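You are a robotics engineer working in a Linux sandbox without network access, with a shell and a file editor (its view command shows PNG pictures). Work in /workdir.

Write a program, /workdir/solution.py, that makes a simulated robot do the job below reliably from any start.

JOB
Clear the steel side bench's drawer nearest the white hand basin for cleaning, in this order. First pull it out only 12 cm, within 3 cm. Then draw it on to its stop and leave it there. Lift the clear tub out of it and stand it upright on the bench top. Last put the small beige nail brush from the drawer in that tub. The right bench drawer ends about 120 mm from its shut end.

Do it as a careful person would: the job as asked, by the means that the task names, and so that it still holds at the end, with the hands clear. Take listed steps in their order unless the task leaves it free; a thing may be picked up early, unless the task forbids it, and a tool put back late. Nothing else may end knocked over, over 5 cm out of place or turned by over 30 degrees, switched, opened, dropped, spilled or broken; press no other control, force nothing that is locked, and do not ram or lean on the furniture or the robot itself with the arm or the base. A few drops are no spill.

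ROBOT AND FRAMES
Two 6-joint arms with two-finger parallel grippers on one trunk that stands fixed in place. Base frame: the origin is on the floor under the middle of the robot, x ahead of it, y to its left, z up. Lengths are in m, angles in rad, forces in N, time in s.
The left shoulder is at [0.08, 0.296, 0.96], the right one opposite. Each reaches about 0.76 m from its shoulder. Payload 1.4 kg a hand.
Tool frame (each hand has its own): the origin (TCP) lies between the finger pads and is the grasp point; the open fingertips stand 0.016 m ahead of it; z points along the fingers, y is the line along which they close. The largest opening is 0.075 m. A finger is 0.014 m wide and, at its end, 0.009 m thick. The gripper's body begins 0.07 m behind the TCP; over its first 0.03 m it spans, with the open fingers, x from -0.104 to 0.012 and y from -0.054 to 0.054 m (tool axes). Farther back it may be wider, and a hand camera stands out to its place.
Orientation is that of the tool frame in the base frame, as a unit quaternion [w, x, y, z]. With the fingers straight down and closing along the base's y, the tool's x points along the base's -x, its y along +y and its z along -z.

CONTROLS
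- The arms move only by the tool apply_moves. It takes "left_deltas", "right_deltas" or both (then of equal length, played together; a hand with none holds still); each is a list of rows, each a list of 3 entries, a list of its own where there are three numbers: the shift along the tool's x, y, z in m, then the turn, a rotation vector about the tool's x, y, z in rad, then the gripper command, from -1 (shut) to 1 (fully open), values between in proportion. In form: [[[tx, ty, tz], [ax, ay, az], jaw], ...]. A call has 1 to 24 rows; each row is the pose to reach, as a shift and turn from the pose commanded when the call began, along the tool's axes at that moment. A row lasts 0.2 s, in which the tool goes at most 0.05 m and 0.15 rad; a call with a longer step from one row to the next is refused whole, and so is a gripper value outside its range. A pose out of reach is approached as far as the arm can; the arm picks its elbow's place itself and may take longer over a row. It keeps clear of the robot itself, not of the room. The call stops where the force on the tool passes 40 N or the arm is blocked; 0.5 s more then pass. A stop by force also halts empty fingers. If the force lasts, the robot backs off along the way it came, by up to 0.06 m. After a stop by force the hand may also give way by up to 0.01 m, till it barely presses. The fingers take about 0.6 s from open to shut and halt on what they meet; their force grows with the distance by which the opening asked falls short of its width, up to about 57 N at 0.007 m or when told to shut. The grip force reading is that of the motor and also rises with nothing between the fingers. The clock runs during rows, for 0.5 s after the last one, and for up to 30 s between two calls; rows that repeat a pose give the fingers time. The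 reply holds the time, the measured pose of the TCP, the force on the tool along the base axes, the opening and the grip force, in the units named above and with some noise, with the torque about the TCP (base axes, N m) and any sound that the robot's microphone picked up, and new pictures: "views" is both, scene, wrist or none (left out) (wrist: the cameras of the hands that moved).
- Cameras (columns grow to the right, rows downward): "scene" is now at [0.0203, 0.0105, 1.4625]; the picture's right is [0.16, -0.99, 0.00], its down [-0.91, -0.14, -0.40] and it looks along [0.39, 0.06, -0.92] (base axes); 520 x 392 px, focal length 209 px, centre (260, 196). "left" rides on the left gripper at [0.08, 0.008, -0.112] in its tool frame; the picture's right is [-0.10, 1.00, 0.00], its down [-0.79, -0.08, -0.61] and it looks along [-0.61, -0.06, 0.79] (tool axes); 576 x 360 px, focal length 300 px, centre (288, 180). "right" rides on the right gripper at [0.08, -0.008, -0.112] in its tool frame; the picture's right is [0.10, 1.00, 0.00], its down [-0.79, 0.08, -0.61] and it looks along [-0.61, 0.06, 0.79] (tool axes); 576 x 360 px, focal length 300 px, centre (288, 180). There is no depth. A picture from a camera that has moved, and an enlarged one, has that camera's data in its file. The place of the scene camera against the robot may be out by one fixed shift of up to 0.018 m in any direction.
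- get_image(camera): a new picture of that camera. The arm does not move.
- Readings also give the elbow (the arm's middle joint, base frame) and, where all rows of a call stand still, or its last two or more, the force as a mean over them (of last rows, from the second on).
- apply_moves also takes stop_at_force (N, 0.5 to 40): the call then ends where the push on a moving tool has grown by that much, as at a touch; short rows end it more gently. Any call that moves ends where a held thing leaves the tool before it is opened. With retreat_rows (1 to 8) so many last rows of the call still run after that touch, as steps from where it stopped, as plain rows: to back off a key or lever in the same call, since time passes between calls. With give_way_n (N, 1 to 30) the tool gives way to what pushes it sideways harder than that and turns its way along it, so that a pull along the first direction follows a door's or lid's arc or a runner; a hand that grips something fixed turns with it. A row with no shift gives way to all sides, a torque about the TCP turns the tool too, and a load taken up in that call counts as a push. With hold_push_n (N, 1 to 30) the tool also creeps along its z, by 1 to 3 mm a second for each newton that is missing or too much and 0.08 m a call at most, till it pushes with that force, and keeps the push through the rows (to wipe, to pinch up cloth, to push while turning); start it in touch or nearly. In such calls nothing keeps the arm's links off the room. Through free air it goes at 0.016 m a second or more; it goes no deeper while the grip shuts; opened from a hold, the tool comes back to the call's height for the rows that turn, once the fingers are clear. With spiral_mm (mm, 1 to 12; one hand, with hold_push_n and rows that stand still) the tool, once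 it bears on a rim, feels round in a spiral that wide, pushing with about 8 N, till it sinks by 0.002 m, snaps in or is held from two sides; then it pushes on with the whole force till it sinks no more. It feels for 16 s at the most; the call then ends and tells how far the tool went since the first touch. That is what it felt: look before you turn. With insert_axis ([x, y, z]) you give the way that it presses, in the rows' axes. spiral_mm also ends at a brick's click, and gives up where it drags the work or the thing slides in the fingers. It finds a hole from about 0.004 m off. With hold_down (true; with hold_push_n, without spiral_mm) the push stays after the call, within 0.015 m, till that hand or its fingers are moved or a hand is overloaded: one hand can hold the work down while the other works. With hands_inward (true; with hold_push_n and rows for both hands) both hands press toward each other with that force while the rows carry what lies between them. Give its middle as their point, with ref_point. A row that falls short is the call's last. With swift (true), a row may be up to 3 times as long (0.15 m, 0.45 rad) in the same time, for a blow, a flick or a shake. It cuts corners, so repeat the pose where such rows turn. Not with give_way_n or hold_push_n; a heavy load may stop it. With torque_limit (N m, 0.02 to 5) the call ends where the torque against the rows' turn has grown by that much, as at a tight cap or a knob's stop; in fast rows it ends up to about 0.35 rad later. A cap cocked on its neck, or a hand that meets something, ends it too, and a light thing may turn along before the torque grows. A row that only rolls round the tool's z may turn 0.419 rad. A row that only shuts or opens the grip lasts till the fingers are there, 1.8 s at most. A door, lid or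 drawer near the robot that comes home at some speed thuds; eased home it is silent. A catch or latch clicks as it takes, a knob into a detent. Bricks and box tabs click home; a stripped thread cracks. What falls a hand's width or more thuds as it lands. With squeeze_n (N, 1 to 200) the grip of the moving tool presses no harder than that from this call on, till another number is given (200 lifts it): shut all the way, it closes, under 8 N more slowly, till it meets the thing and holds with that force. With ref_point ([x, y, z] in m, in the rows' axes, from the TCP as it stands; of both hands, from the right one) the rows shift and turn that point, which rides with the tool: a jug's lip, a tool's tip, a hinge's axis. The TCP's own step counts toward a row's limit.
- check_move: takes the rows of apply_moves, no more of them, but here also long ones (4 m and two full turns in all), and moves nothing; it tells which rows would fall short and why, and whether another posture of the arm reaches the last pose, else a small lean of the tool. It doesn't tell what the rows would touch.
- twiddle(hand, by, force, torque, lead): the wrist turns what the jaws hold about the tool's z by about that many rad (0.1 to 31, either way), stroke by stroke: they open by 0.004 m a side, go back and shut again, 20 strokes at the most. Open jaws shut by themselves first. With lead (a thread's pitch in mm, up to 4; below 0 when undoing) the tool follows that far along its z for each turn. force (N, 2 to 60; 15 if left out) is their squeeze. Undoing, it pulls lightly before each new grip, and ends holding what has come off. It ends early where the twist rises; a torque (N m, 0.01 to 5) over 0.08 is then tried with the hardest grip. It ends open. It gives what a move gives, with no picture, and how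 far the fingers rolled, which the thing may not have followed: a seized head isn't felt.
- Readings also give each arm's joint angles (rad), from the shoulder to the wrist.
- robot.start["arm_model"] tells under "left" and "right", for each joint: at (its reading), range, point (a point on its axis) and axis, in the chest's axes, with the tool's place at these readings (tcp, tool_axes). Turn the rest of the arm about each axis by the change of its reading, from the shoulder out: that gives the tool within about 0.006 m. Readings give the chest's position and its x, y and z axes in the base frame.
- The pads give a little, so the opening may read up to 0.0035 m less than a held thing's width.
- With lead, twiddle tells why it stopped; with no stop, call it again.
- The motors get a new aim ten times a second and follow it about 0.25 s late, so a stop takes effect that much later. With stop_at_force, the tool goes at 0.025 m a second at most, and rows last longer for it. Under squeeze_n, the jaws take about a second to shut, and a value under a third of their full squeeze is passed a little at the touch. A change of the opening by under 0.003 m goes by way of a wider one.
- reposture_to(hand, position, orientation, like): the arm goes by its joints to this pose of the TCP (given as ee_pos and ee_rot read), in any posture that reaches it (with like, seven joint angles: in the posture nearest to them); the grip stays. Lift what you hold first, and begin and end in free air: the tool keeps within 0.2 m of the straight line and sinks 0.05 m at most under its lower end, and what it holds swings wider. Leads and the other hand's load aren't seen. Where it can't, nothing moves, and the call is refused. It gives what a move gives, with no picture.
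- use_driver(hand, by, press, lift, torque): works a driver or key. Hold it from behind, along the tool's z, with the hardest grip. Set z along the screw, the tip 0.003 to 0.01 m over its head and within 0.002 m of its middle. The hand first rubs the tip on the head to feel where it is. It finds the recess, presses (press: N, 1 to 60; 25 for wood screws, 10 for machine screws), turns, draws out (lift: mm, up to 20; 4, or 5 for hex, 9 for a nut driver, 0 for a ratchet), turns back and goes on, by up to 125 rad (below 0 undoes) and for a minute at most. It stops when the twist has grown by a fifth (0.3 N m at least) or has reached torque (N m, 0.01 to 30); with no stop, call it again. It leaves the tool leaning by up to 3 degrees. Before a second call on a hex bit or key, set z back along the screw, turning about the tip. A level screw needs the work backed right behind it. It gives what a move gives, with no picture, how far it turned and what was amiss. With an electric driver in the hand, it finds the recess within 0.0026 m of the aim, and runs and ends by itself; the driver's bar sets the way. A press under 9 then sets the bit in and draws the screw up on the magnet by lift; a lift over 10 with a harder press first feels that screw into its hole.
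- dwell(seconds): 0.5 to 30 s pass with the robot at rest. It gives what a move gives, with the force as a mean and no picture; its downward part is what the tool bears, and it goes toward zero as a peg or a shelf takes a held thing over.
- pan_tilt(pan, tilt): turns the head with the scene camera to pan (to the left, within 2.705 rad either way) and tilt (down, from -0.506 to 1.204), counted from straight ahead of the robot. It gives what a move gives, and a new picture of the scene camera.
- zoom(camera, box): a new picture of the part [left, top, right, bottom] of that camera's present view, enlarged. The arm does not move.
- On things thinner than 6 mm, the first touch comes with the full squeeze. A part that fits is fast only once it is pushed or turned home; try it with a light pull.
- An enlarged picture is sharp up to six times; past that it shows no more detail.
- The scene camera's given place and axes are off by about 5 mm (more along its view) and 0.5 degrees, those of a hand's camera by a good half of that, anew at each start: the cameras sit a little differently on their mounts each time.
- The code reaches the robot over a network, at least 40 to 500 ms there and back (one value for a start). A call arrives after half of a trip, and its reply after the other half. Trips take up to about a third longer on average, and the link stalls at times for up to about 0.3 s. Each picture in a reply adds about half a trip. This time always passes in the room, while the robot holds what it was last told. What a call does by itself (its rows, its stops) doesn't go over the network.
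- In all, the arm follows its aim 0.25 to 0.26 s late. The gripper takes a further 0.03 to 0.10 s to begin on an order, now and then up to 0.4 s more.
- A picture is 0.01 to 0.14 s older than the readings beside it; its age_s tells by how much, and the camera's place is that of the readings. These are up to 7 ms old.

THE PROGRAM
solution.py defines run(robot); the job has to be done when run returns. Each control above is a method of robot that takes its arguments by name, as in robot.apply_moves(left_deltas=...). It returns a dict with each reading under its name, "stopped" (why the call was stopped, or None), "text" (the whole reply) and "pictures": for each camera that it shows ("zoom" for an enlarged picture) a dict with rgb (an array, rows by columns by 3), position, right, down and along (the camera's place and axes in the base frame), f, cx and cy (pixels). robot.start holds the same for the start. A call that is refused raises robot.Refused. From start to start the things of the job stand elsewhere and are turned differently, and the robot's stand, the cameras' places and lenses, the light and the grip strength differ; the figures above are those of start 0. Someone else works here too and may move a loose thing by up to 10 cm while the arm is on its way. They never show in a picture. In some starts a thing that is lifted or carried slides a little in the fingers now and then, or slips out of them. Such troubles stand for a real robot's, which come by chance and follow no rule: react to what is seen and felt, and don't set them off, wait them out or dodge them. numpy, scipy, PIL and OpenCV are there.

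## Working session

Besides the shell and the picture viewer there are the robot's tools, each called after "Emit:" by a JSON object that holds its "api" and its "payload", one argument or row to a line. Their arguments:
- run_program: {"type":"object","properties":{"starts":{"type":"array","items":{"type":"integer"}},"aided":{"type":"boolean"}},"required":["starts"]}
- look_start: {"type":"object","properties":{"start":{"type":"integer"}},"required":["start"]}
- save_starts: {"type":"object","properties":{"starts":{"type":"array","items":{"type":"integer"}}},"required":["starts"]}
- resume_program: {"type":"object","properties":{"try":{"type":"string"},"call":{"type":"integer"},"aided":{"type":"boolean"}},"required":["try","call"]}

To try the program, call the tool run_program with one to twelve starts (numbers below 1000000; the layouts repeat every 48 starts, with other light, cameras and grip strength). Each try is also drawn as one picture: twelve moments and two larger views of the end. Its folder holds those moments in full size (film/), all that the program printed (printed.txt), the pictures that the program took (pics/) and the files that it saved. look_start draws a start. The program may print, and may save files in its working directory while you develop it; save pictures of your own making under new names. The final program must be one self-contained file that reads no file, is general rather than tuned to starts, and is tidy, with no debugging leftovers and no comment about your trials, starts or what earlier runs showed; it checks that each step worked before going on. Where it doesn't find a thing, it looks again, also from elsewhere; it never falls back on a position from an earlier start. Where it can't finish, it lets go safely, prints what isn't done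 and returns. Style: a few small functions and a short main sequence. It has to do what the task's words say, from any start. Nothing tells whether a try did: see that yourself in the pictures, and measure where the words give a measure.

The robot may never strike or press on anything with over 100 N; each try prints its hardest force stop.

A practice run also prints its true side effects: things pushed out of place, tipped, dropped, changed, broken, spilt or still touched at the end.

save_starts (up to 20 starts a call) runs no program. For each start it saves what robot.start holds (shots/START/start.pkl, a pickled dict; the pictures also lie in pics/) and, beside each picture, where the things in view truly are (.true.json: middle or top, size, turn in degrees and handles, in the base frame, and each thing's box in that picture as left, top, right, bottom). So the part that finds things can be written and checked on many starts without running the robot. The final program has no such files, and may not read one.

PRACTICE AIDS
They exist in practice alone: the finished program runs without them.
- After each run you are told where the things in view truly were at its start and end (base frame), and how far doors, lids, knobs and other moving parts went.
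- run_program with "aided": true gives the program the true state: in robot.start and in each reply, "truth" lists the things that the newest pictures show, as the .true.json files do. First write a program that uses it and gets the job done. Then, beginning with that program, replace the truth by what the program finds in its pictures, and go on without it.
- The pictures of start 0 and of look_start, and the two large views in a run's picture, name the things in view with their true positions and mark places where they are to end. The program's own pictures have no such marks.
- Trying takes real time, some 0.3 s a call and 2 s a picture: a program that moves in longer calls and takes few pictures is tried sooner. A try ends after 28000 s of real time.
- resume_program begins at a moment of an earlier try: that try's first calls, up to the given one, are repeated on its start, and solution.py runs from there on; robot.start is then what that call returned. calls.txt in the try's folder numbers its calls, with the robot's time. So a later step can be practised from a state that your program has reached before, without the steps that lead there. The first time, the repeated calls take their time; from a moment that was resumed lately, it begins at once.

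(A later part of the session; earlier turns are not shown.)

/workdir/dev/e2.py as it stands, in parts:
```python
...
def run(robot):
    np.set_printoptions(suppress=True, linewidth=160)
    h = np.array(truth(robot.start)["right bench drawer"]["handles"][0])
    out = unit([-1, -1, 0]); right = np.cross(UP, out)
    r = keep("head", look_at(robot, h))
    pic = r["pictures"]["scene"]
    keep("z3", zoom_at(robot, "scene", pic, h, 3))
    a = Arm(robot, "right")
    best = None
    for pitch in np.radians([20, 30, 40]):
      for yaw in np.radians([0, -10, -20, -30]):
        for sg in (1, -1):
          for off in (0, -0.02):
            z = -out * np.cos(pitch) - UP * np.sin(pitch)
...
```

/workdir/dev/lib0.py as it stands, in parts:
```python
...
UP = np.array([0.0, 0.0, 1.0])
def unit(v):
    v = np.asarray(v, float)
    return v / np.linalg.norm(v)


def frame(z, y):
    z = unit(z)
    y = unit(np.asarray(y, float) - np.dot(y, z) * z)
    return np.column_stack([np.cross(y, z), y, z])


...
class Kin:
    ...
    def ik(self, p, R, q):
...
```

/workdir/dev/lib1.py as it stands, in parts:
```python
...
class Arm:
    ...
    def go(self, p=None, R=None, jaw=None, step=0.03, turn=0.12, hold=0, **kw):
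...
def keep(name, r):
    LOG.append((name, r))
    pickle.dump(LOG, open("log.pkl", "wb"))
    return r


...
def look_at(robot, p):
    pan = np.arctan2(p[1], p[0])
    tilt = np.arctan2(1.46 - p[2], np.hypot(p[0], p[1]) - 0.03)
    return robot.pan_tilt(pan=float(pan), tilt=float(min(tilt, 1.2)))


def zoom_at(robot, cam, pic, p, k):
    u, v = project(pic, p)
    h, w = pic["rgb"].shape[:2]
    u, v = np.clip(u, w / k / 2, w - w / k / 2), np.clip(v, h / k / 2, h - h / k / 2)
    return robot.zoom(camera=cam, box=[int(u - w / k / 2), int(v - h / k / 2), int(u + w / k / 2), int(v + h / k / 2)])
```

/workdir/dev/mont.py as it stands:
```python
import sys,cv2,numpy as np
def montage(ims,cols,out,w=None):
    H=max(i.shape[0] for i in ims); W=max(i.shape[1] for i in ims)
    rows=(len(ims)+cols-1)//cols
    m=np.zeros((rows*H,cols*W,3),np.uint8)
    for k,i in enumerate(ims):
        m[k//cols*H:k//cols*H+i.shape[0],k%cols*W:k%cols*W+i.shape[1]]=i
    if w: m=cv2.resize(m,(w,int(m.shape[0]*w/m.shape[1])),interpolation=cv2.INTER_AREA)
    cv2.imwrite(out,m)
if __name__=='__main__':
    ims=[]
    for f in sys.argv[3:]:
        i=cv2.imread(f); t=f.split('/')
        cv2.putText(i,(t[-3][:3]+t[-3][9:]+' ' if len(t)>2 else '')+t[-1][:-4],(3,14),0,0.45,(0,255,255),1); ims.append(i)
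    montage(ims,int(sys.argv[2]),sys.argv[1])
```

Emit:
{"api": "run_program", "payload": {
  "starts": [0,1],
  "aided": true
}}

```text
start 0: the program ran to its end; ended at 39 s after 18 calls; force stops 0; side effects: spare gastro tub was dragged, not carried; picture: runs/006_start0/film.png
truly, at the start (base frame, m): right bench drawer middle [0.787, 0.142, 0.714], slid to 0.0 (shut 0.0, open 0.36); steel pan middle [0.496, 0.422, 0.91], turned -45.0 degrees; middle bench drawer middle [0.5, 0.429, 0.714], slid to 0.0 (shut 0.0, open 0.36); flour scoop middle [0.325, 0.591, 0.887], turned -43.0 degrees
truly, at the end (base frame, m): right bench drawer middle [0.533, -0.112, 0.714], slid to 0.36 (shut 0.0, open 0.36); clear tub middle [0.547, -0.203, 0.731], turned -42.0 degrees; nail brush middle [0.421, -0.051, 0.698], turned 100.0 degrees; steel pan middle [0.496, 0.422, 0.91], turned -45.0 degrees; middle bench drawer middle [0.5, 0.429, 0.714], slid to 0.0 (shut 0.0, open 0.36); flour scoop middle [0.325, 0.591, 0.887], turned -43.0 degrees
truly, parts that move: right bench drawer slides from 0 (shut) to 360 (open) mm: 0 at the start, 0 to 360 on the way, 360 at the end; middle bench drawer slides from 0 (shut) to 360 (open) mm: 0 at the start, 0 to 0 on the way, 0 at the end
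-0.0001, 0.9602]
chest axes: [[1.0, 0.0, 0.0002], [0.0, 1.0, 0.0001], [-0.0002, -0.0001, 1.0]]
head pan, tilt: [-0.007, 0.86]
go right t 17.4 cmd [ 0.556 -0.089  0.75 ] err [8.7 1.8 6.6] [ 0.3 -2.4 -0.3] f [4.4 1.4 0.1] w 0.0098 None
{'name': 'right bench drawer', 'centre': [0.71, 0.066, 0.714], 'handles': [[0.565, -0.08, 0.75]], 'moves': 'slides', 'axis': [-0.71, -0.71, 0.0], 'now': 0.1085, 'shut_open': [0.0, 0.36]}
go right t 20.3 cmd [ 0.5   -0.145  0.75 ] err [9.4 2.2 5.3] [-0.2 -2.2 -0.3] f [ 3.8  2.  -0.2] w 0.0098 None
go right t 23.4 cmd [ 0.429 -0.216  0.75 ] err [9.1 1.2 3.7] [-0.5 -2.  -0.1] f [2.4 3.  0.4] w 0.0098 None
go right t 25.6 cmd [ 0.401 -0.244  0.75 ] err [8.9 0.4 2.9] [-0.7 -1.9  0.1] f [2.6 3.2 0.7] w 0.0098 None
go right t 27.0 cmd [ 0.386 -0.259  0.75 ] err [8.4 0.2 2.6] [-0.7 -1.7  0.3] f [3.6 2.7 0.2] w 0.0098 None
go right t 28.7 cmd [ 0.372 -0.273  0.75 ] err [12.9  3.7  2.1] [-0.6 -1.8  0.5] f [ 8.7  9.7 -0.1] w 0.0098 None
go right t 30.0 cmd [ 0.365 -0.28   0.75 ] err [17.4 10.4  1.7] [-0.5 -1.6  1.2] f [16.2 18.6 -4.4] w 0.0098 None
go right t 31.3 cmd [ 0.381 -0.271  0.752] err [4.5 2.5 0.6] [-0.6 -1.7  1.2] f [4.6 3.2 0.1] w 0.0098 None
go right t 33.8 cmd [ 0.381 -0.271  0.752] err [4.4 3.1 0.7] [-0.6 -1.8  1.3] f [-0.6  0.8  0.5] w 0.0448 None
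go right t 34.9 cmd [ 0.357 -0.295  0.772] err [ 1.2  0.4 -1.8] [-0.1  0.3 -0.1] f [ 3.4  0.6 -4.7] w 0.0448 None
go right t 37.4 cmd [ 0.442 -0.38   0.922] err [ 0.3  1.6 -1.5] [-0.2  0.3 -0.1] f [-0.7  3.9  0.3] w 0.0448 None
{'name': 'right bench drawer', 'centre': [0.533, -0.112, 0.714], 'handles': [[0.387, -0.258, 0.75]], 'moves': 'slides', 'axis': [-0.71, -0.71, 0.0], 'now': 0.36, 'shut_open': [0.0, 0.36]}
{'name': 'clear tub', 'centre': [0.547, -0.203, 0.731], 'size': [0.176, 0.162, 0.1], 'yaw': -42.0, 'tilt': 0, 'foot_top_z': [0.681, 0.781]}
{'name': 'nail brush', 'centre': [0.421, -0.051, 0.698], 'size': [0.095, 0.036, 0.034], 'yaw': 100.0, 'tilt': 0, 'foot_top_z': [0.681, 0.715]}
{'name': 'steel pan', 'centre': [0.496, 0.422, 0.91], 'size': [0.325, 0.265, 0.1], 'yaw': -45.0, 'tilt': 0, 'foot_top_z': [0.86, 0.96]}
{'name': 'middle bench drawer', 'centre': [0.5, 0.429, 0.714], 'handles': [[0.354, 0.284, 0.75]], 'moves': 'slides', 'axis': [-0.71, -0.71, 0.0], 'now': 0.0, 'shut_open': [0.0, 0.36]}
{'name': 'flour scoop', 'centre': [0.325, 0.591, 0.887], 'size': [0.219, 0.075, 0.041], 'yaw': -43.0, 'tilt': 3, 'foot_top_z': [0.86, 0.913], 'handles': [[0.373, 0.547, 0.887]]}

start 1: the program ran to its end; ended at 37 s after 18 calls; force stops 0; side effects: spare gastro tub was dragged, not carried; picture: runs/006_start1/film.png
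truly, at the start (base frame, m): right bench drawer middle [0.822, 0.178, 0.714], slid to 0.0 (shut 0.0, open 0.36); steel pan middle [0.532, 0.457, 0.91], turned -45.0 degrees; middle bench drawer middle [0.535, 0.465, 0.714], slid to 0.0 (shut 0.0, open 0.36)
truly, at the end (base frame, m): right bench drawer middle [0.568, -0.077, 0.714], slid to 0.36 (shut 0.0, open 0.36); clear tub middle [0.597, -0.081, 0.731], turned -127.0 degrees; nail brush middle [0.525, 0.069, 0.698], turned -44.0 degrees; steel pan middle [0.532, 0.457, 0.91], turned -45.0 degrees; middle bench drawer middle [0.535, 0.465, 0.714], slid to 0.0 (shut 0.0, open 0.36); flour scoop middle [0.36, 0.626, 0.887], turned -43.0 degrees
truly, parts that move: right bench drawer slides from 0 (shut) to 360 (open) mm: 0 at the start, 0 to 360 on the way, 360 at the end; middle bench drawer slides from 0 (shut) to 360 (open) mm: 0 at the start, 0 to 0 on the way, 0 at the end
t axes: [[1.0, 0.0, 0.0], [0.0, 1.0, 0.0], [0.0, 0.0, 1.0]]
head pan, tilt: [0.049, 0.833]
go right t 16.7 cmd [ 0.578 -0.039  0.75 ] err [ 6.7 -1.4 -1.5] [-0.3 -1.2 -1.4] f [5.5 3.6 0.1] w 0.0097 None
{'name': 'right bench drawer', 'centre': [0.743, 0.098, 0.714], 'handles': [[0.597, -0.048, 0.75]], 'moves': 'slides', 'axis': [-0.71, -0.71, 0.0], 'now': 0.1122, 'shut_open': [0.0, 0.36]}
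go right t 19.6 cmd [ 0.521 -0.095  0.75 ] err [ 7.5 -0.9 -2.2] [-0.6 -0.9 -1.4] f [ 5.2  3.1 -0.3] w 0.0097 None
go right t 22.6 cmd [ 0.451 -0.166  0.75 ] err [ 6.5 -1.9 -2.7] [-0.7 -0.5 -1.3] f [5.3 3.1 0. ] w 0.0097 None
go right t 24.6 cmd [ 0.422 -0.194  0.75 ] err [ 6.1 -1.7 -2.8] [-0.7 -0.2 -1.2] f [ 4.1  2.5 -0.4] w 0.0097 None
go right t 25.9 cmd [ 0.408 -0.208  0.75 ] err [ 6.  -1.6 -2.7] [-0.8 -0.2 -1.3] f [ 3.1  2.6 -0.6] w 0.0097 None
go right t 27.5 cmd [ 0.394 -0.223  0.75 ] err [11.4  6.2 -3.1] [-0.8 -0.1 -1. ] f [10.7 11.4 -4.9] w 0.0097 None
go right t 28.7 cmd [ 0.387 -0.23   0.75 ] err [18.3 12.  -2.7] [-1.  -0.2 -0.9] f [ 17.4  20.7 -10.1] w 0.0097 None
go right t 29.9 cmd [ 0.404 -0.219  0.747] err [ 4.   2.3 -0.1] [-1.  -0.1 -0.8] f [ 2.   6.2 -1. ] w 0.0097 None
go right t 32.1 cmd [ 0.404 -0.219  0.747] err [ 4.2  2.7 -0.3] [-1.  -0.1 -0.8] f [ 0.3  1.2 -0.3] w 0.0445 None
go right t 33.1 cmd [ 0.379 -0.244  0.767] err [ 2.7  1.6 -4.7] [-0.4  0.2 -0.4] f [ 1.2  0.9 -4. ] w 0.0445 None
go right t 35.5 cmd [ 0.464 -0.328  0.917] err [-1.9  3.8 -7.9] [-0.1  1.2 -0.4] f [ 0.2  0.6 -2. ] w 0.0445 None
{'name': 'right bench drawer', 'centre': [0.568, -0.077, 0.714], 'handles': [[0.422, -0.223, 0.75]], 'moves': 'slides', 'axis': [-0.71, -0.71, 0.0], 'now': 0.36, 'shut_open': [0.0, 0.36]}
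{'name': 'clear tub', 'centre': [0.597, -0.081, 0.731], 'size': [0.176, 0.162, 0.1], 'yaw': -127.0, 'tilt': 0, 'foot_top_z': [0.681, 0.781]}
{'name': 'nail brush', 'centre': [0.525, 0.069, 0.698], 'size': [0.095, 0.036, 0.034], 'yaw': -44.0, 'tilt': 0, 'foot_top_z': [0.681, 0.715]}
{'name': 'steel pan', 'centre': [0.532, 0.457, 0.91], 'size': [0.325, 0.265, 0.1], 'yaw': -45.0, 'tilt': 0, 'foot_top_z': [0.86, 0.96]}
{'name': 'middle bench drawer', 'centre': [0.535, 0.465, 0.714], 'handles': [[0.39, 0.319, 0.75]], 'moves': 'slides', 'axis': [-0.71, -0.71, 0.0], 'now': 0.0, 'shut_open': [0.0, 0.36]}
{'name': 'flour scoop', 'centre': [0.36, 0.626, 0.887], 'size': [0.219, 0.075, 0.041], 'yaw': -43.0, 'tilt': 3, 'foot_top_z': [0.86, 0.913], 'handles': [[0.409, 0.582, 0.887]]}
```

```bash
cd /workdir; ls runs/006_start0/pics/*.png; head -8 runs/006_start0/printed.txt;  head -8 runs/006_start1/printed.txt; python3 dev/mont.py view/a.png 3 runs/006_start0/pics/{004_right,005_right,017_scene,018_zoom}.png runs/006_start1/pics/{017_scene,018_zoom}.png
```

```text
runs/006_start0/pics/000_left.png
runs/006_start0/pics/000_right.png
runs/006_start0/pics/000_scene.png
runs/006_start0/pics/001_scene.png
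runs/006_start0/pics/002_zoom.png
runs/006_start0/pics/003_right.png
runs/006_start0/pics/003_scene.png
runs/006_start0/pics/004_right.png
runs/006_start0/pics/005_right.png
runs/006_start0/pics/006_right.png
runs/006_start0/pics/006_scene.png
runs/006_start0/pics/020_scene.png
runs/006_start0/pics/021_zoom.png
(np.float64(0.39982006122008507), array([[-0.70710678,  0.35355339,  0.61237244],
       [ 0.70710678,  0.35355339,  0.61237244],
       [ 0.        ,  0.8660254 , -0.5       ]]), 0, np.float64(0.5235987755982988), np.float64(0.0), 1)
go right t 8.7 cmd [ 0.58  -0.065  0.8  ] err [-1.5 -0.3  3.8] [-0.2 -0.   0. ] f [-1.3 -1.   0.9] w 0.0749 None
go right t 11.4 cmd [ 0.641 -0.004  0.75 ] err [-0.2 -3.   9.5] [ 0.6 -0.6  0.7] f [-9.9 -4.8  4.6] w 0.0748 None
go right t 13.6 cmd [ 0.641 -0.004  0.75 ] err [-0.3 -2.2  7.8] [ 0.1 -0.3  0.9] f [-9.3 -3.7  5.6] w 0.0098 None
t: 13.6
left_ee_pos: [0.3003, 0.2466, 0.8851]
(np.float64(0.3798200612200851), array([[-0.70710678,  0.35355339,  0.61237244],
       [ 0.70710678,  0.35355339,  0.61237244],
       [ 0.        ,  0.8660254 , -0.5       ]]), -0.02, np.float64(0.5235987755982988), np.float64(0.0), 1)
go right t 8.5 cmd [ 0.602 -0.015  0.8  ] err [ 0.1 -0.4  5. ] [-0.  -0.1  0. ] f [-4.1 -2.   1.7] w 0.0751 None
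go right t 11.0 cmd [0.663 0.046 0.75 ] err [ 2.8 -1.4  6.6] [ 0.2 -0.6  0. ] f [-5.5 -3.5  2.3] w 0.0751 None
go right t 13.1 cmd [0.663 0.046 0.75 ] err [ 0.3 -3.4  0. ] [-0.6  0.5 -0.1] f [-8.6 -4.1  2.8] w 0.0097 None
t: 13.1
left_ee_pos: [0.3066, 0.2974, 0.8845][ WARN:0@0.049] global loadsave.cpp:275 findDecoder imread_('runs/006_start0/pics/017_scene.png'): can't open/read file: check file path/integrity
[ WARN:0@0.049] global loadsave.cpp:275 findDecoder imread_('runs/006_start0/pics/018_zoom.png'): can't open/read file: check file path/integrity
[ WARN:0@0.049] global loadsave.cpp:275 findDecoder imread_('runs/006_start1/pics/017_scene.png'): can't open/read file: check file path/integrity
[ WARN:0@0.049] global loadsave.cpp:275 findDecoder imread_('runs/006_start1/pics/018_zoom.png'): can't open/read file: check file path/integrity
Traceback (most recent call last):
  File "/workdir/dev/mont.py", line 15, in <module>
    montage(ims,int(sys.argv[2]),sys.argv[1])
    ~~~~~~~^^^^^^^^^^^^^^^^^^^^^^^^^^^^^^^^^^
  File "/workdir/dev/mont.py", line 3, in montage
    H=max(i.shape[0] for i in ims); W=max(i.shape[1] for i in ims)
  File "/workdir/dev/mont.py", line 3, in <genexpr>
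    H=max(i.shape[0] for i in ims); W=max(i.shape[1] for i in ims)
          ^^^^^^^
AttributeError: 'NoneType' object has no attribute 'shape'
```

View /workdir/view/a.png

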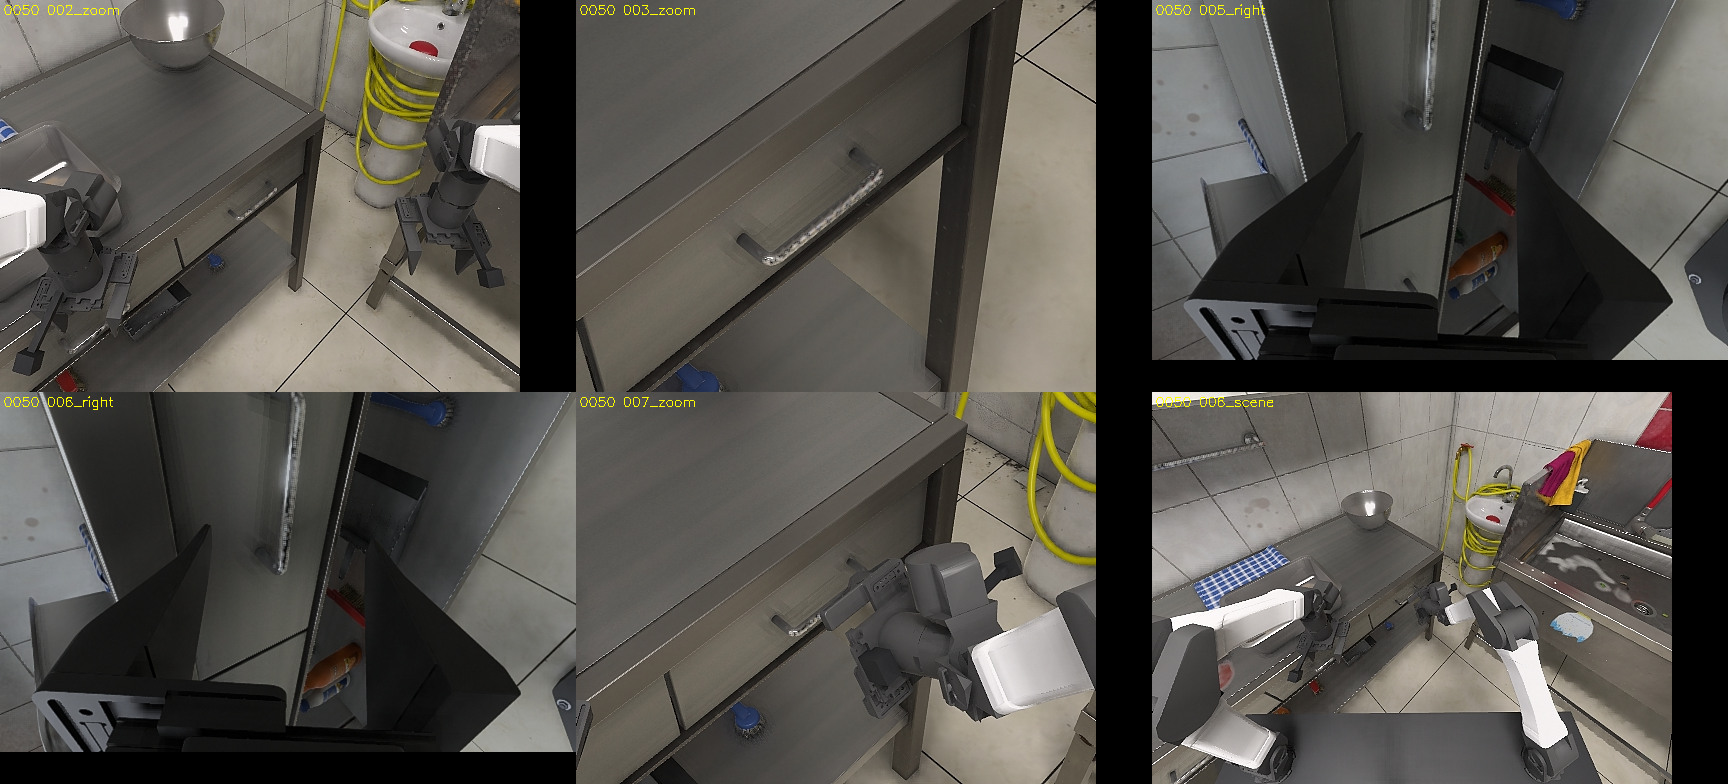

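```bash
cd /workdir; cat > dev/lm.py <<'E'
"""montage from log.pkl: lm.py out cols name[:cam][,name..] runs..."""
import sys,pickle,cv2; sys.path.insert(0,'dev')
from mont import montage
ims=[]
for run in sys.argv[4:]:
    L=pickle.load(open(run+'/log.pkl','rb'))
    for spec in sys.argv[3].split(','):
        n,_,c=spec.partition(':'); idx=None
        if '#' in n: n,idx=n.split('#'); idx=int(idx)
        rs=[r for m,r in L if m==n or n=='*']
        if idx is not None: rs=rs[idx:][:1]
        for r in rs:
            for cam,p in r.get('pictures',{}).items():
                if c and c!=cam: continue
                i=p['rgb'][:,:,::-1].copy(); cv2.putText(i,run.split('/')[-1]+' '+n+' '+cam+' t%.0f'%r.get('t',0),(3,14),0,0.45,(0,255,255),1); ims.append(i)
montage(ims,int(sys.argv[2]),sys.argv[1])
E
python3 dev/lm.py view/a.png 3 'shut,head#1,z3#1' runs/006_start0 runs/006_start1
```

```text
(no output)
```

View /workdir/view/a.png

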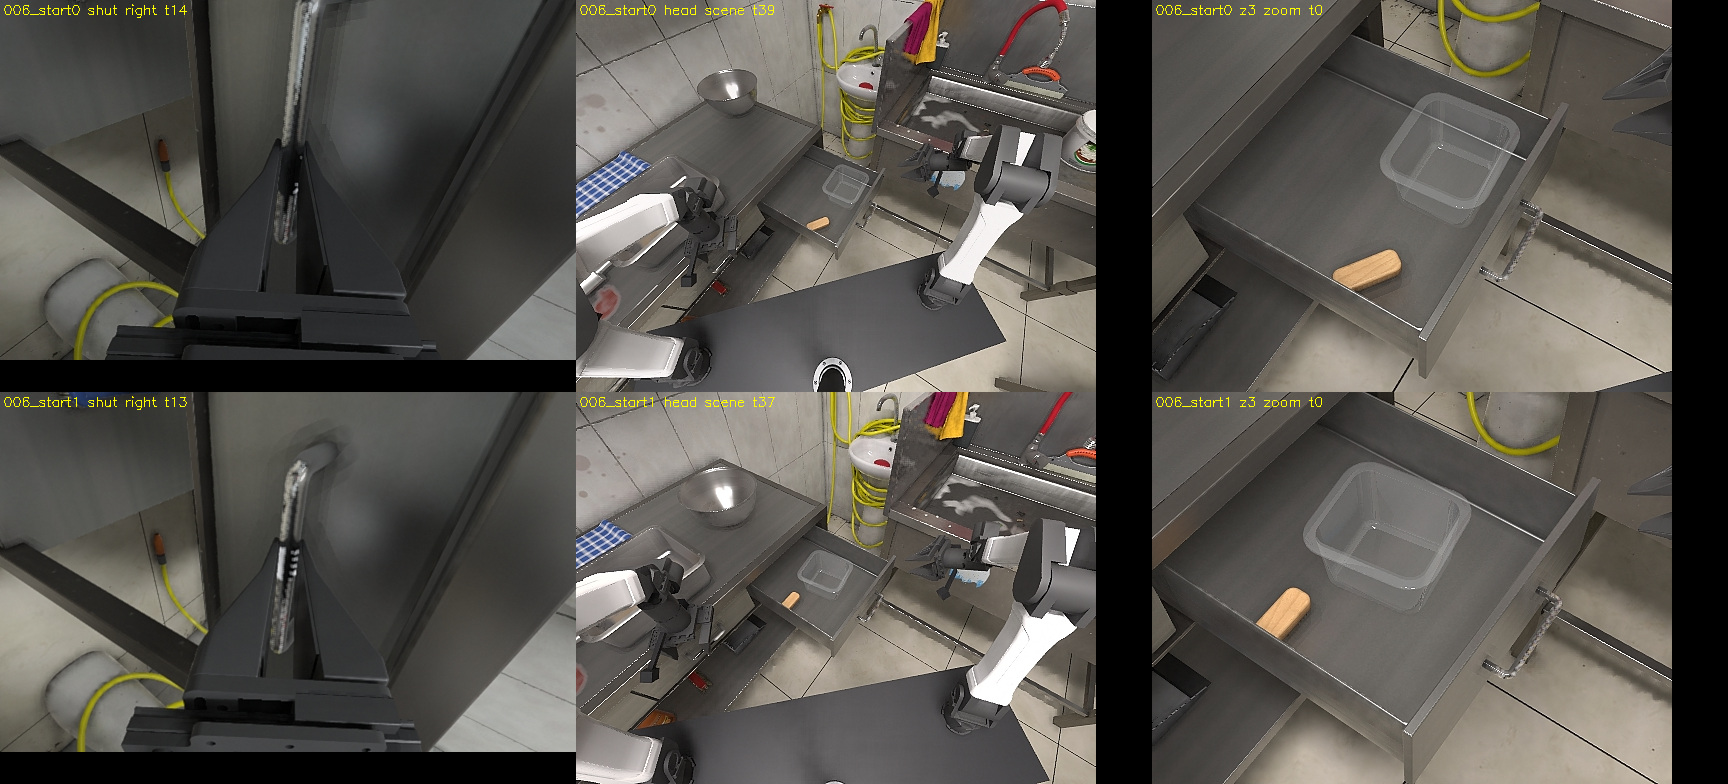

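```bash
cd /workdir; cat > dev/e3.py <<'E'

def truth(r):
    return {t["name"]: t for t in r.get("truth", [])}


def run(robot):
    np.set_printoptions(suppress=True, linewidth=160)
    import builtins
    say = builtins.print
    globals()["print"] = lambda *a: say(*a, file=open("detail.txt", "a"))
    keep("start", robot.start)
    h = np.array(truth(robot.start)["right bench drawer"]["handles"][0])
    out = unit([-1, -1, 0]); right = np.cross(UP, out)
    r = keep("head", robot.pan_tilt(pan=0.1, tilt=0.8))
    pic = r["pictures"]["scene"]
    keep("z3", zoom_at(robot, "scene", pic, h, 3))
    a = Arm(robot, "right")
    best = None
    for pitch in np.radians([15, 25]):
      for yaw in np.radians([0, -10, -20, -30, -40]):
        for sg in (1, -1):
          for off in (0, -0.02):
            z = -out * np.cos(pitch) - UP * np.sin(pitch)
            y = sg * np.cross(right, z)
            z = z * np.cos(yaw) - right * np.sin(yaw)
            R = frame(z, y)
            q, sc = a.q, 9
            for d in (0.38, 0.25, 0.12, -0.005):
                q, e, m = a.kin.ik(h + off * right + out * d, R, q)
                sc = min(sc, m - 50 * e, 0.3)
            sc -= 0.2 * abs(yaw) + abs(off) + 0.05 * abs(pitch - 0.52)
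            if best is None or sc > best[0]:
                best = sc, R, off, pitch, yaw, sg
    say(np.round([best[0], *best[2:]], 2))
    _, R, off = best[:3]
    z = R[:, 2]
    g = h + off * right
    keep("pre", a.go(g - 0.10 * z, R, hold=2, views="wrist"))
    keep("pre2", a.go(g - 0.05 * z, R, jaw=0.4, hold=2, views="wrist"))
    a.go(g - 0.003 * z, R, step=0.015, hold=2)
    keep("shut", a.go(jaw=-1, hold=4, views="wrist"))
    keep("p12", a.go(g + 0.128 * out, step=0.01, hold=2))
    keep("p12z", zoom_at(robot, "scene", pic, h + 0.03 * out, 3))
    keep("pull", a.go(g + 0.385 * out, step=0.012, hold=2))
    say(a.f, a.width, ((a.p - g) @ out).round(3))
    a.go(a.p + 0.002 * out, hold=2)
    a.go(jaw=0.2, hold=4)
    a.go(a.cp - 0.04 * z)
    r = keep("up", a.go(a.cp + 0.15 * UP + 0.12 * right, hold=2))
    c = h + 0.16 * out - 0.02 * UP
    r = keep("head2", look_at(robot, h + 0.05 * out))
    pic = r["pictures"]["scene"]
    keep("zd", zoom_at(robot, "scene", pic, c, 3))
    keep("zb", zoom_at(robot, "scene", pic, h - 0.25 * out - 0.1 * right + 0.12 * UP, 2.2))
E
cat dev/lib0.py dev/lib1.py dev/e3.py > solution.py
```

```text
(no output)
```

Emit:
{"api": "run_program", "payload": {
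  "starts": [2,3,4,5,14,19,20,26,44,36,21,42],
  "aided": true
}}

```text
start 2: the program ran to its end; ended at 37 s after 16 calls; force stops 0; side effects: spare gastro tub was dragged, not carried; picture: runs/007_start2/film.png
truly, at the start (base frame, m): right bench drawer middle [0.787, 0.213, 0.714], slid to 0.0 (shut 0.0, open 0.36); steel pan middle [0.496, 0.492, 0.91], turned -45.0 degrees; middle bench drawer middle [0.5, 0.5, 0.714], slid to 0.0 (shut 0.0, open 0.36)
truly, at the end (base frame, m): right bench drawer middle [0.533, -0.042, 0.714], slid to 0.36 (shut 0.0, open 0.36); clear tub middle [0.613, -0.065, 0.731], turned 33.0 degrees; nail brush middle [0.404, -0.009, 0.698], turned 80.0 degrees; steel pan middle [0.496, 0.492, 0.91], turned -45.0 degrees; middle bench drawer middle [0.5, 0.5, 0.714], slid to 0.0 (shut 0.0, open 0.36)
truly, parts that move: right bench drawer slides from 0 (shut) to 360 (open) mm: 0 at the start, 0 to 360 on the way, 360 at the end; middle bench drawer slides from 0 (shut) to 360 (open) mm: 0 at the start, 0 to 0 on the way, 0 at the end
[0.19 0.   0.44 0.   1.  ]
[12.2 16.3 -1.9] 0.0096 0.369

start 3: the program ran to its end; ended at 31 s after 16 calls; force stops 0; side effects: spare gastro tub was dragged, not carried; picture: runs/007_start3/film.png
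truly, at the start (base frame, m): right bench drawer middle [0.787, 0.213, 0.714], slid to 0.0 (shut 0.0, open 0.36); steel pan middle [0.496, 0.492, 0.91], turned -45.0 degrees; middle bench drawer middle [0.5, 0.5, 0.714], slid to 0.0 (shut 0.0, open 0.36)
truly, at the end (base frame, m): right bench drawer middle [0.533, -0.042, 0.714], slid to 0.36 (shut 0.0, open 0.36); clear tub middle [0.663, 0.017, 0.731], turned 117.0 degrees; nail brush middle [0.391, 0.0, 0.698], turned 155.0 degrees; steel pan middle [0.496, 0.492, 0.91], turned -45.0 degrees; middle bench drawer middle [0.5, 0.5, 0.714], slid to 0.0 (shut 0.0, open 0.36)
truly, parts that move: right bench drawer slides from 0 (shut) to 360 (open) mm: 0 at the start, 0 to 360 on the way, 360 at the end; middle bench drawer slides from 0 (shut) to 360 (open) mm: 0 at the start, 0 to 0 on the way, 0 at the end
[0.19 0.   0.44 0.   1.  ]
[11.8 15.7 -2.3] 0.0096 0.37

start 4: the program ran to its end; ended at 37 s after 16 calls; force stops 0; side effects: spare gastro tub was dragged, not carried; picture: runs/007_start4/film.png
truly, at the start (base frame, m): right bench drawer middle [0.787, 0.142, 0.714], slid to 0.0 (shut 0.0, open 0.36); steel pan middle [0.496, 0.422, 0.91], turned -45.0 degrees; middle bench drawer middle [0.5, 0.429, 0.714], slid to 0.0 (shut 0.0, open 0.36)
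truly, at the end (base frame, m): right bench drawer middle [0.533, -0.112, 0.714], slid to 0.36 (shut 0.0, open 0.36); clear tub middle [0.596, -0.176, 0.731], turned -140.0 degrees; nail brush middle [0.464, -0.016, 0.698], turned -128.0 degrees; steel pan middle [0.496, 0.422, 0.91], turned -45.0 degrees; middle bench drawer middle [0.5, 0.429, 0.714], slid to 0.0 (shut 0.0, open 0.36); flour scoop middle [0.325, 0.591, 0.887], turned -43.0 degrees
truly, parts that move: right bench drawer slides from 0 (shut) to 360 (open) mm: 0 at the start, 0 to 360 on the way, 360 at the end; middle bench drawer slides from 0 (shut) to 360 (open) mm: 0 at the start, 0 to 0 on the way, 0 at the end
[0.3  0.   0.44 0.   1.  ]
[12.4 11.7 -0.4] 0.0094 0.371

start 5: the program ran to its end; ended at 39 s after 16 calls; force stops 0; side effects: spare gastro tub was dragged, not carried; picture: runs/007_start5/film.png
truly, at the start (base frame, m): right bench drawer middle [0.822, 0.107, 0.714], slid to 0.0 (shut 0.0, open 0.36); steel pan middle [0.532, 0.386, 0.91], turned -45.0 degrees; flour scoop middle [0.36, 0.556, 0.887], turned -43.0 degrees; middle bench drawer middle [0.535, 0.394, 0.714], slid to 0.0 (shut 0.0, open 0.36)
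truly, at the end (base frame, m): right bench drawer middle [0.568, -0.148, 0.714], slid to 0.36 (shut 0.0, open 0.36); clear tub middle [0.678, -0.093, 0.731], turned -34.0 degrees; nail brush middle [0.524, 0.011, 0.698], turned 15.0 degrees; steel pan middle [0.532, 0.386, 0.91], turned -45.0 degrees; flour scoop middle [0.36, 0.556, 0.887], turned -43.0 degrees; middle bench drawer middle [0.535, 0.394, 0.714], slid to 0.0 (shut 0.0, open 0.36)
truly, parts that move: right bench drawer slides from 0 (shut) to 360 (open) mm: 0 at the start, 0 to 360 on the way, 360 at the end; middle bench drawer slides from 0 (shut) to 360 (open) mm: 0 at the start, 0 to 0 on the way, 0 at the end
[0.3  0.   0.44 0.   1.  ]
[10.9  8.8 -0.6] 0.0098 0.371

start 14: the program ran to its end; ended at 35 s after 16 calls; force stops 0; side effects: spare gastro tub was dragged, not carried; picture: runs/007_start14/film.png
truly, at the start (base frame, m): right bench drawer middle [0.752, 0.178, 0.714], slid to 0.0 (shut 0.0, open 0.36); steel pan middle [0.461, 0.457, 0.91], turned -45.0 degrees; middle bench drawer middle [0.465, 0.465, 0.714], slid to 0.0 (shut 0.0, open 0.36)
truly, at the end (base frame, m): right bench drawer middle [0.499, -0.075, 0.714], slid to 0.3576 (shut 0.0, open 0.36); clear tub middle [0.497, -0.135, 0.731], turned -145.0 degrees; nail brush middle [0.363, -0.031, 0.698], turned -144.0 degrees; steel pan middle [0.461, 0.457, 0.91], turned -45.0 degrees; middle bench drawer middle [0.465, 0.465, 0.714], slid to 0.0 (shut 0.0, open 0.36)
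truly, parts that move: right bench drawer slides from 0 (shut) to 360 (open) mm: 0 at the start, 0 to 360 on the way, 357.6 at the end; middle bench drawer slides from 0 (shut) to 360 (open) mm: 0 at the start, 0 to 0 on the way, 0 at the end
[0.26 0.   0.44 0.   1.  ]
[14.9 17.9 -0.7] 0.0094 0.369

start 19: the program ran to its end; ended at 32 s after 16 calls; force stops 0; side effects: spare gastro tub was dragged, not carried; picture: runs/007_start19/film.png
truly, at the start (base frame, m): right bench drawer middle [0.858, 0.072, 0.714], slid to 0.0 (shut 0.0, open 0.36); steel pan middle [0.567, 0.351, 0.91], turned -45.0 degrees; flour scoop middle [0.395, 0.52, 0.887], turned -43.0 degrees; middle bench drawer middle [0.571, 0.359, 0.714], slid to 0.0 (shut 0.0, open 0.36); left bench drawer middle [0.284, 0.646, 0.714], slid to 0.0 (shut 0.0, open 0.36); tray of chicken breast middle [0.233, 0.681, 0.884], turned -47.0 degrees
truly, at the end (base frame, m): right bench drawer middle [0.603, -0.183, 0.714], slid to 0.36 (shut 0.0, open 0.36); clear tub middle [0.724, -0.141, 0.731], turned 147.0 degrees; side bench top [0.615, 0.474, 0.86], turned -135.0 degrees; nail brush middle [0.453, -0.164, 0.698], turned 177.0 degrees; steel pan middle [0.567, 0.351, 0.91], turned -45.0 degrees; flour scoop middle [0.395, 0.52, 0.887], turned -43.0 degrees; middle bench drawer middle [0.571, 0.359, 0.714], slid to 0.0 (shut 0.0, open 0.36); left bench drawer middle [0.284, 0.646, 0.714], slid to 0.0 (shut 0.0, open 0.36); tray of chicken breast middle [0.233, 0.681, 0.884], turned -47.0 degrees
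truly, parts that move: right bench drawer slides from 0 (shut) to 360 (open) mm: 0 at the start, 0 to 360 on the way, 360 at the end; middle bench drawer slides from 0 (shut) to 360 (open) mm: 0 at the start, 0 to 0 on the way, 0 at the end; left bench drawer slides from 0 (shut) to 360 (open) mm: 0 at the start, 0 to 0 on the way, 0 at the end
[0.3  0.   0.44 0.   1.  ]
[14.1  7.  -1.7] 0.0095 0.369

start 20: the program ran to its end; ended at 31 s after 16 calls; force stops 0; side effects: spare gastro tub was dragged, not carried; picture: runs/007_start20/film.png
truly, at the start (base frame, m): right bench drawer middle [0.858, 0.142, 0.714], slid to 0.0 (shut 0.0, open 0.36); steel pan middle [0.567, 0.422, 0.91], turned -45.0 degrees; middle bench drawer middle [0.571, 0.429, 0.714], slid to 0.0 (shut 0.0, open 0.36)
truly, at the end (base frame, m): right bench drawer middle [0.603, -0.112, 0.714], slid to 0.36 (shut 0.0, open 0.36); clear tub middle [0.689, -0.089, 0.731], turned 120.0 degrees; nail brush middle [0.519, -0.16, 0.698], turned -39.0 degrees; steel pan middle [0.567, 0.422, 0.91], turned -45.0 degrees; flour scoop middle [0.395, 0.591, 0.887], turned -43.0 degrees; middle bench drawer middle [0.571, 0.429, 0.714], slid to 0.0 (shut 0.0, open 0.36)
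truly, parts that move: right bench drawer slides from 0 (shut) to 360 (open) mm: 0 at the start, 0 to 360 on the way, 360 at the end; middle bench drawer slides from 0 (shut) to 360 (open) mm: 0 at the start, 0 to 0 on the way, 0 at the end
[ 0.26  0.    0.44 -0.17  1.  ]
[10.3  6.8 -0.8] 0.0098 0.372

start 26: the program ran to its end; ended at 32 s after 16 calls; force stops 0; side effects: spare gastro tub was dragged, not carried; picture: runs/007_start26/film.png
truly, at the start (base frame, m): right bench drawer middle [0.787, 0.284, 0.714], slid to 0.0 (shut 0.0, open 0.36); steel pan middle [0.496, 0.563, 0.91], turned -45.0 degrees; middle bench drawer middle [0.5, 0.571, 0.714], slid to 0.0 (shut 0.0, open 0.36); flour scoop middle [0.325, 0.732, 0.887], turned -43.0 degrees
truly, at the end (base frame, m): right bench drawer middle [0.533, 0.029, 0.714], slid to 0.36 (shut 0.0, open 0.36); clear tub middle [0.672, 0.029, 0.731], turned 44.0 degrees; nail brush middle [0.537, 0.121, 0.698], turned -103.0 degrees; steel pan middle [0.496, 0.563, 0.91], turned -45.0 degrees; middle bench drawer middle [0.5, 0.571, 0.714], slid to 0.0 (shut 0.0, open 0.36); flour scoop middle [0.325, 0.732, 0.887], turned -43.0 degrees
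truly, parts that move: right bench drawer slides from 0 (shut) to 360 (open) mm: 0 at the start, 0 to 360 on the way, 360 at the end; middle bench drawer slides from 0 (shut) to 360 (open) mm: 0 at the start, 0 to 0 on the way, 0 at the end
[-0.27  0.    0.44  0.    1.  ]
[ 3.1  8.5 -0.4] 0.0097 0.369

start 44: the program ran to its end; ended at 38 s after 16 calls; force stops 0; side effects: spare gastro tub was dragged, not carried; picture: runs/007_start44/film.png
truly, at the start (base frame, m): right bench drawer middle [0.929, 0.001, 0.714], slid to 0.0 (shut 0.0, open 0.36); side bench top [0.686, 0.403, 0.86], turned -135.0 degrees; flour scoop middle [0.466, 0.45, 0.887], turned -43.0 degrees; tray of chicken breast middle [0.304, 0.61, 0.884], turned -47.0 degrees; left bench drawer middle [0.354, 0.575, 0.714], slid to 0.0 (shut 0.0, open 0.36); steel pan middle [0.638, 0.28, 0.91], turned -45.0 degrees; middle bench drawer middle [0.641, 0.288, 0.714], slid to 0.0 (shut 0.0, open 0.36)
truly, at the end (base frame, m): right bench drawer middle [0.674, -0.254, 0.714], slid to 0.36 (shut 0.0, open 0.36); clear tub middle [0.686, -0.307, 0.731], turned 155.0 degrees; side bench top [0.686, 0.403, 0.86], turned -135.0 degrees; nail brush middle [0.573, -0.165, 0.698], turned 96.0 degrees; flour scoop middle [0.466, 0.45, 0.887], turned -43.0 degrees; tray of chicken breast middle [0.304, 0.61, 0.884], turned -47.0 degrees; left bench drawer middle [0.354, 0.575, 0.714], slid to 0.0 (shut 0.0, open 0.36); steel pan middle [0.638, 0.28, 0.91], turned -45.0 degrees; middle bench drawer middle [0.641, 0.288, 0.714], slid to 0.0 (shut 0.0, open 0.36)
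truly, parts that move: right bench drawer slides from 0 (shut) to 360 (open) mm: 0 at the start, 0 to 360 on the way, 360 at the end; left bench drawer slides from 0 (shut) to 360 (open) mm: 0 at the start, 0 to 0 on the way, 0 at the end; middle bench drawer slides from 0 (shut) to 360 (open) mm: 0 at the start, 0 to 0 on the way, 0 at the end
[ 0.17 -0.02  0.44 -0.52  1.  ]
[ 9.9  5.1 -0.2] 0.0098 0.371

start 36: the program ran to its end; ended at 38 s after 16 calls; force stops 0; side effects: spare gastro tub was dragged, not carried; picture: runs/007_start36/film.png
truly, at the start (base frame, m): right bench drawer middle [0.787, 0.284, 0.714], slid to 0.0 (shut 0.0, open 0.36); steel pan middle [0.496, 0.563, 0.91], turned -45.0 degrees; middle bench drawer middle [0.5, 0.571, 0.714], slid to 0.0 (shut 0.0, open 0.36); flour scoop middle [0.325, 0.732, 0.887], turned -43.0 degrees
truly, at the end (base frame, m): right bench drawer middle [0.533, 0.029, 0.714], slid to 0.36 (shut 0.0, open 0.36); clear tub middle [0.645, 0.07, 0.731], turned -54.0 degrees; nail brush middle [0.481, 0.012, 0.698], turned -151.0 degrees; steel pan middle [0.496, 0.563, 0.91], turned -45.0 degrees; middle bench drawer middle [0.5, 0.571, 0.714], slid to 0.0 (shut 0.0, open 0.36); flour scoop middle [0.325, 0.732, 0.887], turned -43.0 degrees
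truly, parts that move: right bench drawer slides from 0 (shut) to 360 (open) mm: 0 at the start, 0 to 360 on the way, 360 at the end; middle bench drawer slides from 0 (shut) to 360 (open) mm: 0 at the start, 0 to 0 on the way, 0 at the end
[-0.25  0.    0.44  0.    1.  ]
[ 9.6 17.2 -4.9] 0.0097 0.369

start 21: the program ran to its end; ended at 32 s after 16 calls; force stops 0; side effects: spare gastro tub was dragged, not carried; picture: runs/007_start21/film.png
truly, at the start (base frame, m): right bench drawer middle [0.858, 0.072, 0.714], slid to 0.0 (shut 0.0, open 0.36); steel pan middle [0.567, 0.351, 0.91], turned -45.0 degrees; middle bench drawer middle [0.571, 0.359, 0.714], slid to 0.0 (shut 0.0, open 0.36); left bench drawer middle [0.284, 0.646, 0.714], slid to 0.0 (shut 0.0, open 0.36); tray of chicken breast middle [0.233, 0.681, 0.884], turned -47.0 degrees
truly, at the end (base frame, m): right bench drawer middle [0.604, -0.182, 0.714], slid to 0.3587 (shut 0.0, open 0.36); clear tub middle [0.734, -0.16, 0.731], turned -142.0 degrees; nail brush middle [0.535, -0.103, 0.698], turned -37.0 degrees; steel pan middle [0.567, 0.351, 0.91], turned -45.0 degrees; flour scoop middle [0.395, 0.52, 0.887], turned -43.0 degrees; middle bench drawer middle [0.571, 0.359, 0.714], slid to 0.0 (shut 0.0, open 0.36); left bench drawer middle [0.284, 0.646, 0.714], slid to 0.0 (shut 0.0, open 0.36)
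truly, parts that move: right bench drawer slides from 0 (shut) to 360 (open) mm: 0 at the start, 0 to 358.7 on the way, 358.7 at the end; middle bench drawer slides from 0 (shut) to 360 (open) mm: 0 at the start, 0 to 0 on the way, 0 at the end; left bench drawer slides from 0 (shut) to 360 (open) mm: 0 at the start, 0 to 0 on the way, 0 at the end
[0.3  0.   0.44 0.   1.  ]
[4.5 0.3 0.4] 0.0094 0.376

start 42: the program ran to its end; ended at 36 s after 16 calls; force stops 0; side effects: spare gastro tub was dragged, not carried; picture: runs/007_start42/film.png
truly, at the start (base frame, m): right bench drawer middle [0.787, 0.284, 0.714], slid to 0.0 (shut 0.0, open 0.36); steel pan middle [0.496, 0.563, 0.91], turned -45.0 degrees; middle bench drawer middle [0.5, 0.571, 0.714], slid to 0.0 (shut 0.0, open 0.36); flour scoop middle [0.325, 0.732, 0.887], turned -43.0 degrees
truly, at the end (base frame, m): right bench drawer middle [0.533, 0.029, 0.714], slid to 0.36 (shut 0.0, open 0.36); clear tub middle [0.648, 0.071, 0.731], turned 71.0 degrees; nail brush middle [0.41, 0.094, 0.698], turned -54.0 degrees; steel pan middle [0.496, 0.563, 0.91], turned -45.0 degrees; middle bench drawer middle [0.5, 0.571, 0.714], slid to 0.0 (shut 0.0, open 0.36); flour scoop middle [0.325, 0.732, 0.887], turned -43.0 degrees
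truly, parts that move: right bench drawer slides from 0 (shut) to 360 (open) mm: 0 at the start, 0 to 360 on the way, 360 at the end; middle bench drawer slides from 0 (shut) to 360 (open) mm: 0 at the start, 0 to 0 on the way, 0 at the end
[-0.26  0.    0.44  0.    1.  ]
[3.1 9.1 0.2] 0.0098 0.371
```

```bash
cd /workdir; python3 dev/lm.py view/a.png 4 'zd' runs/007_start*; python3 dev/lm.py view/b.png 4 'zb' runs/007_start*
```

```text
(no output)
```

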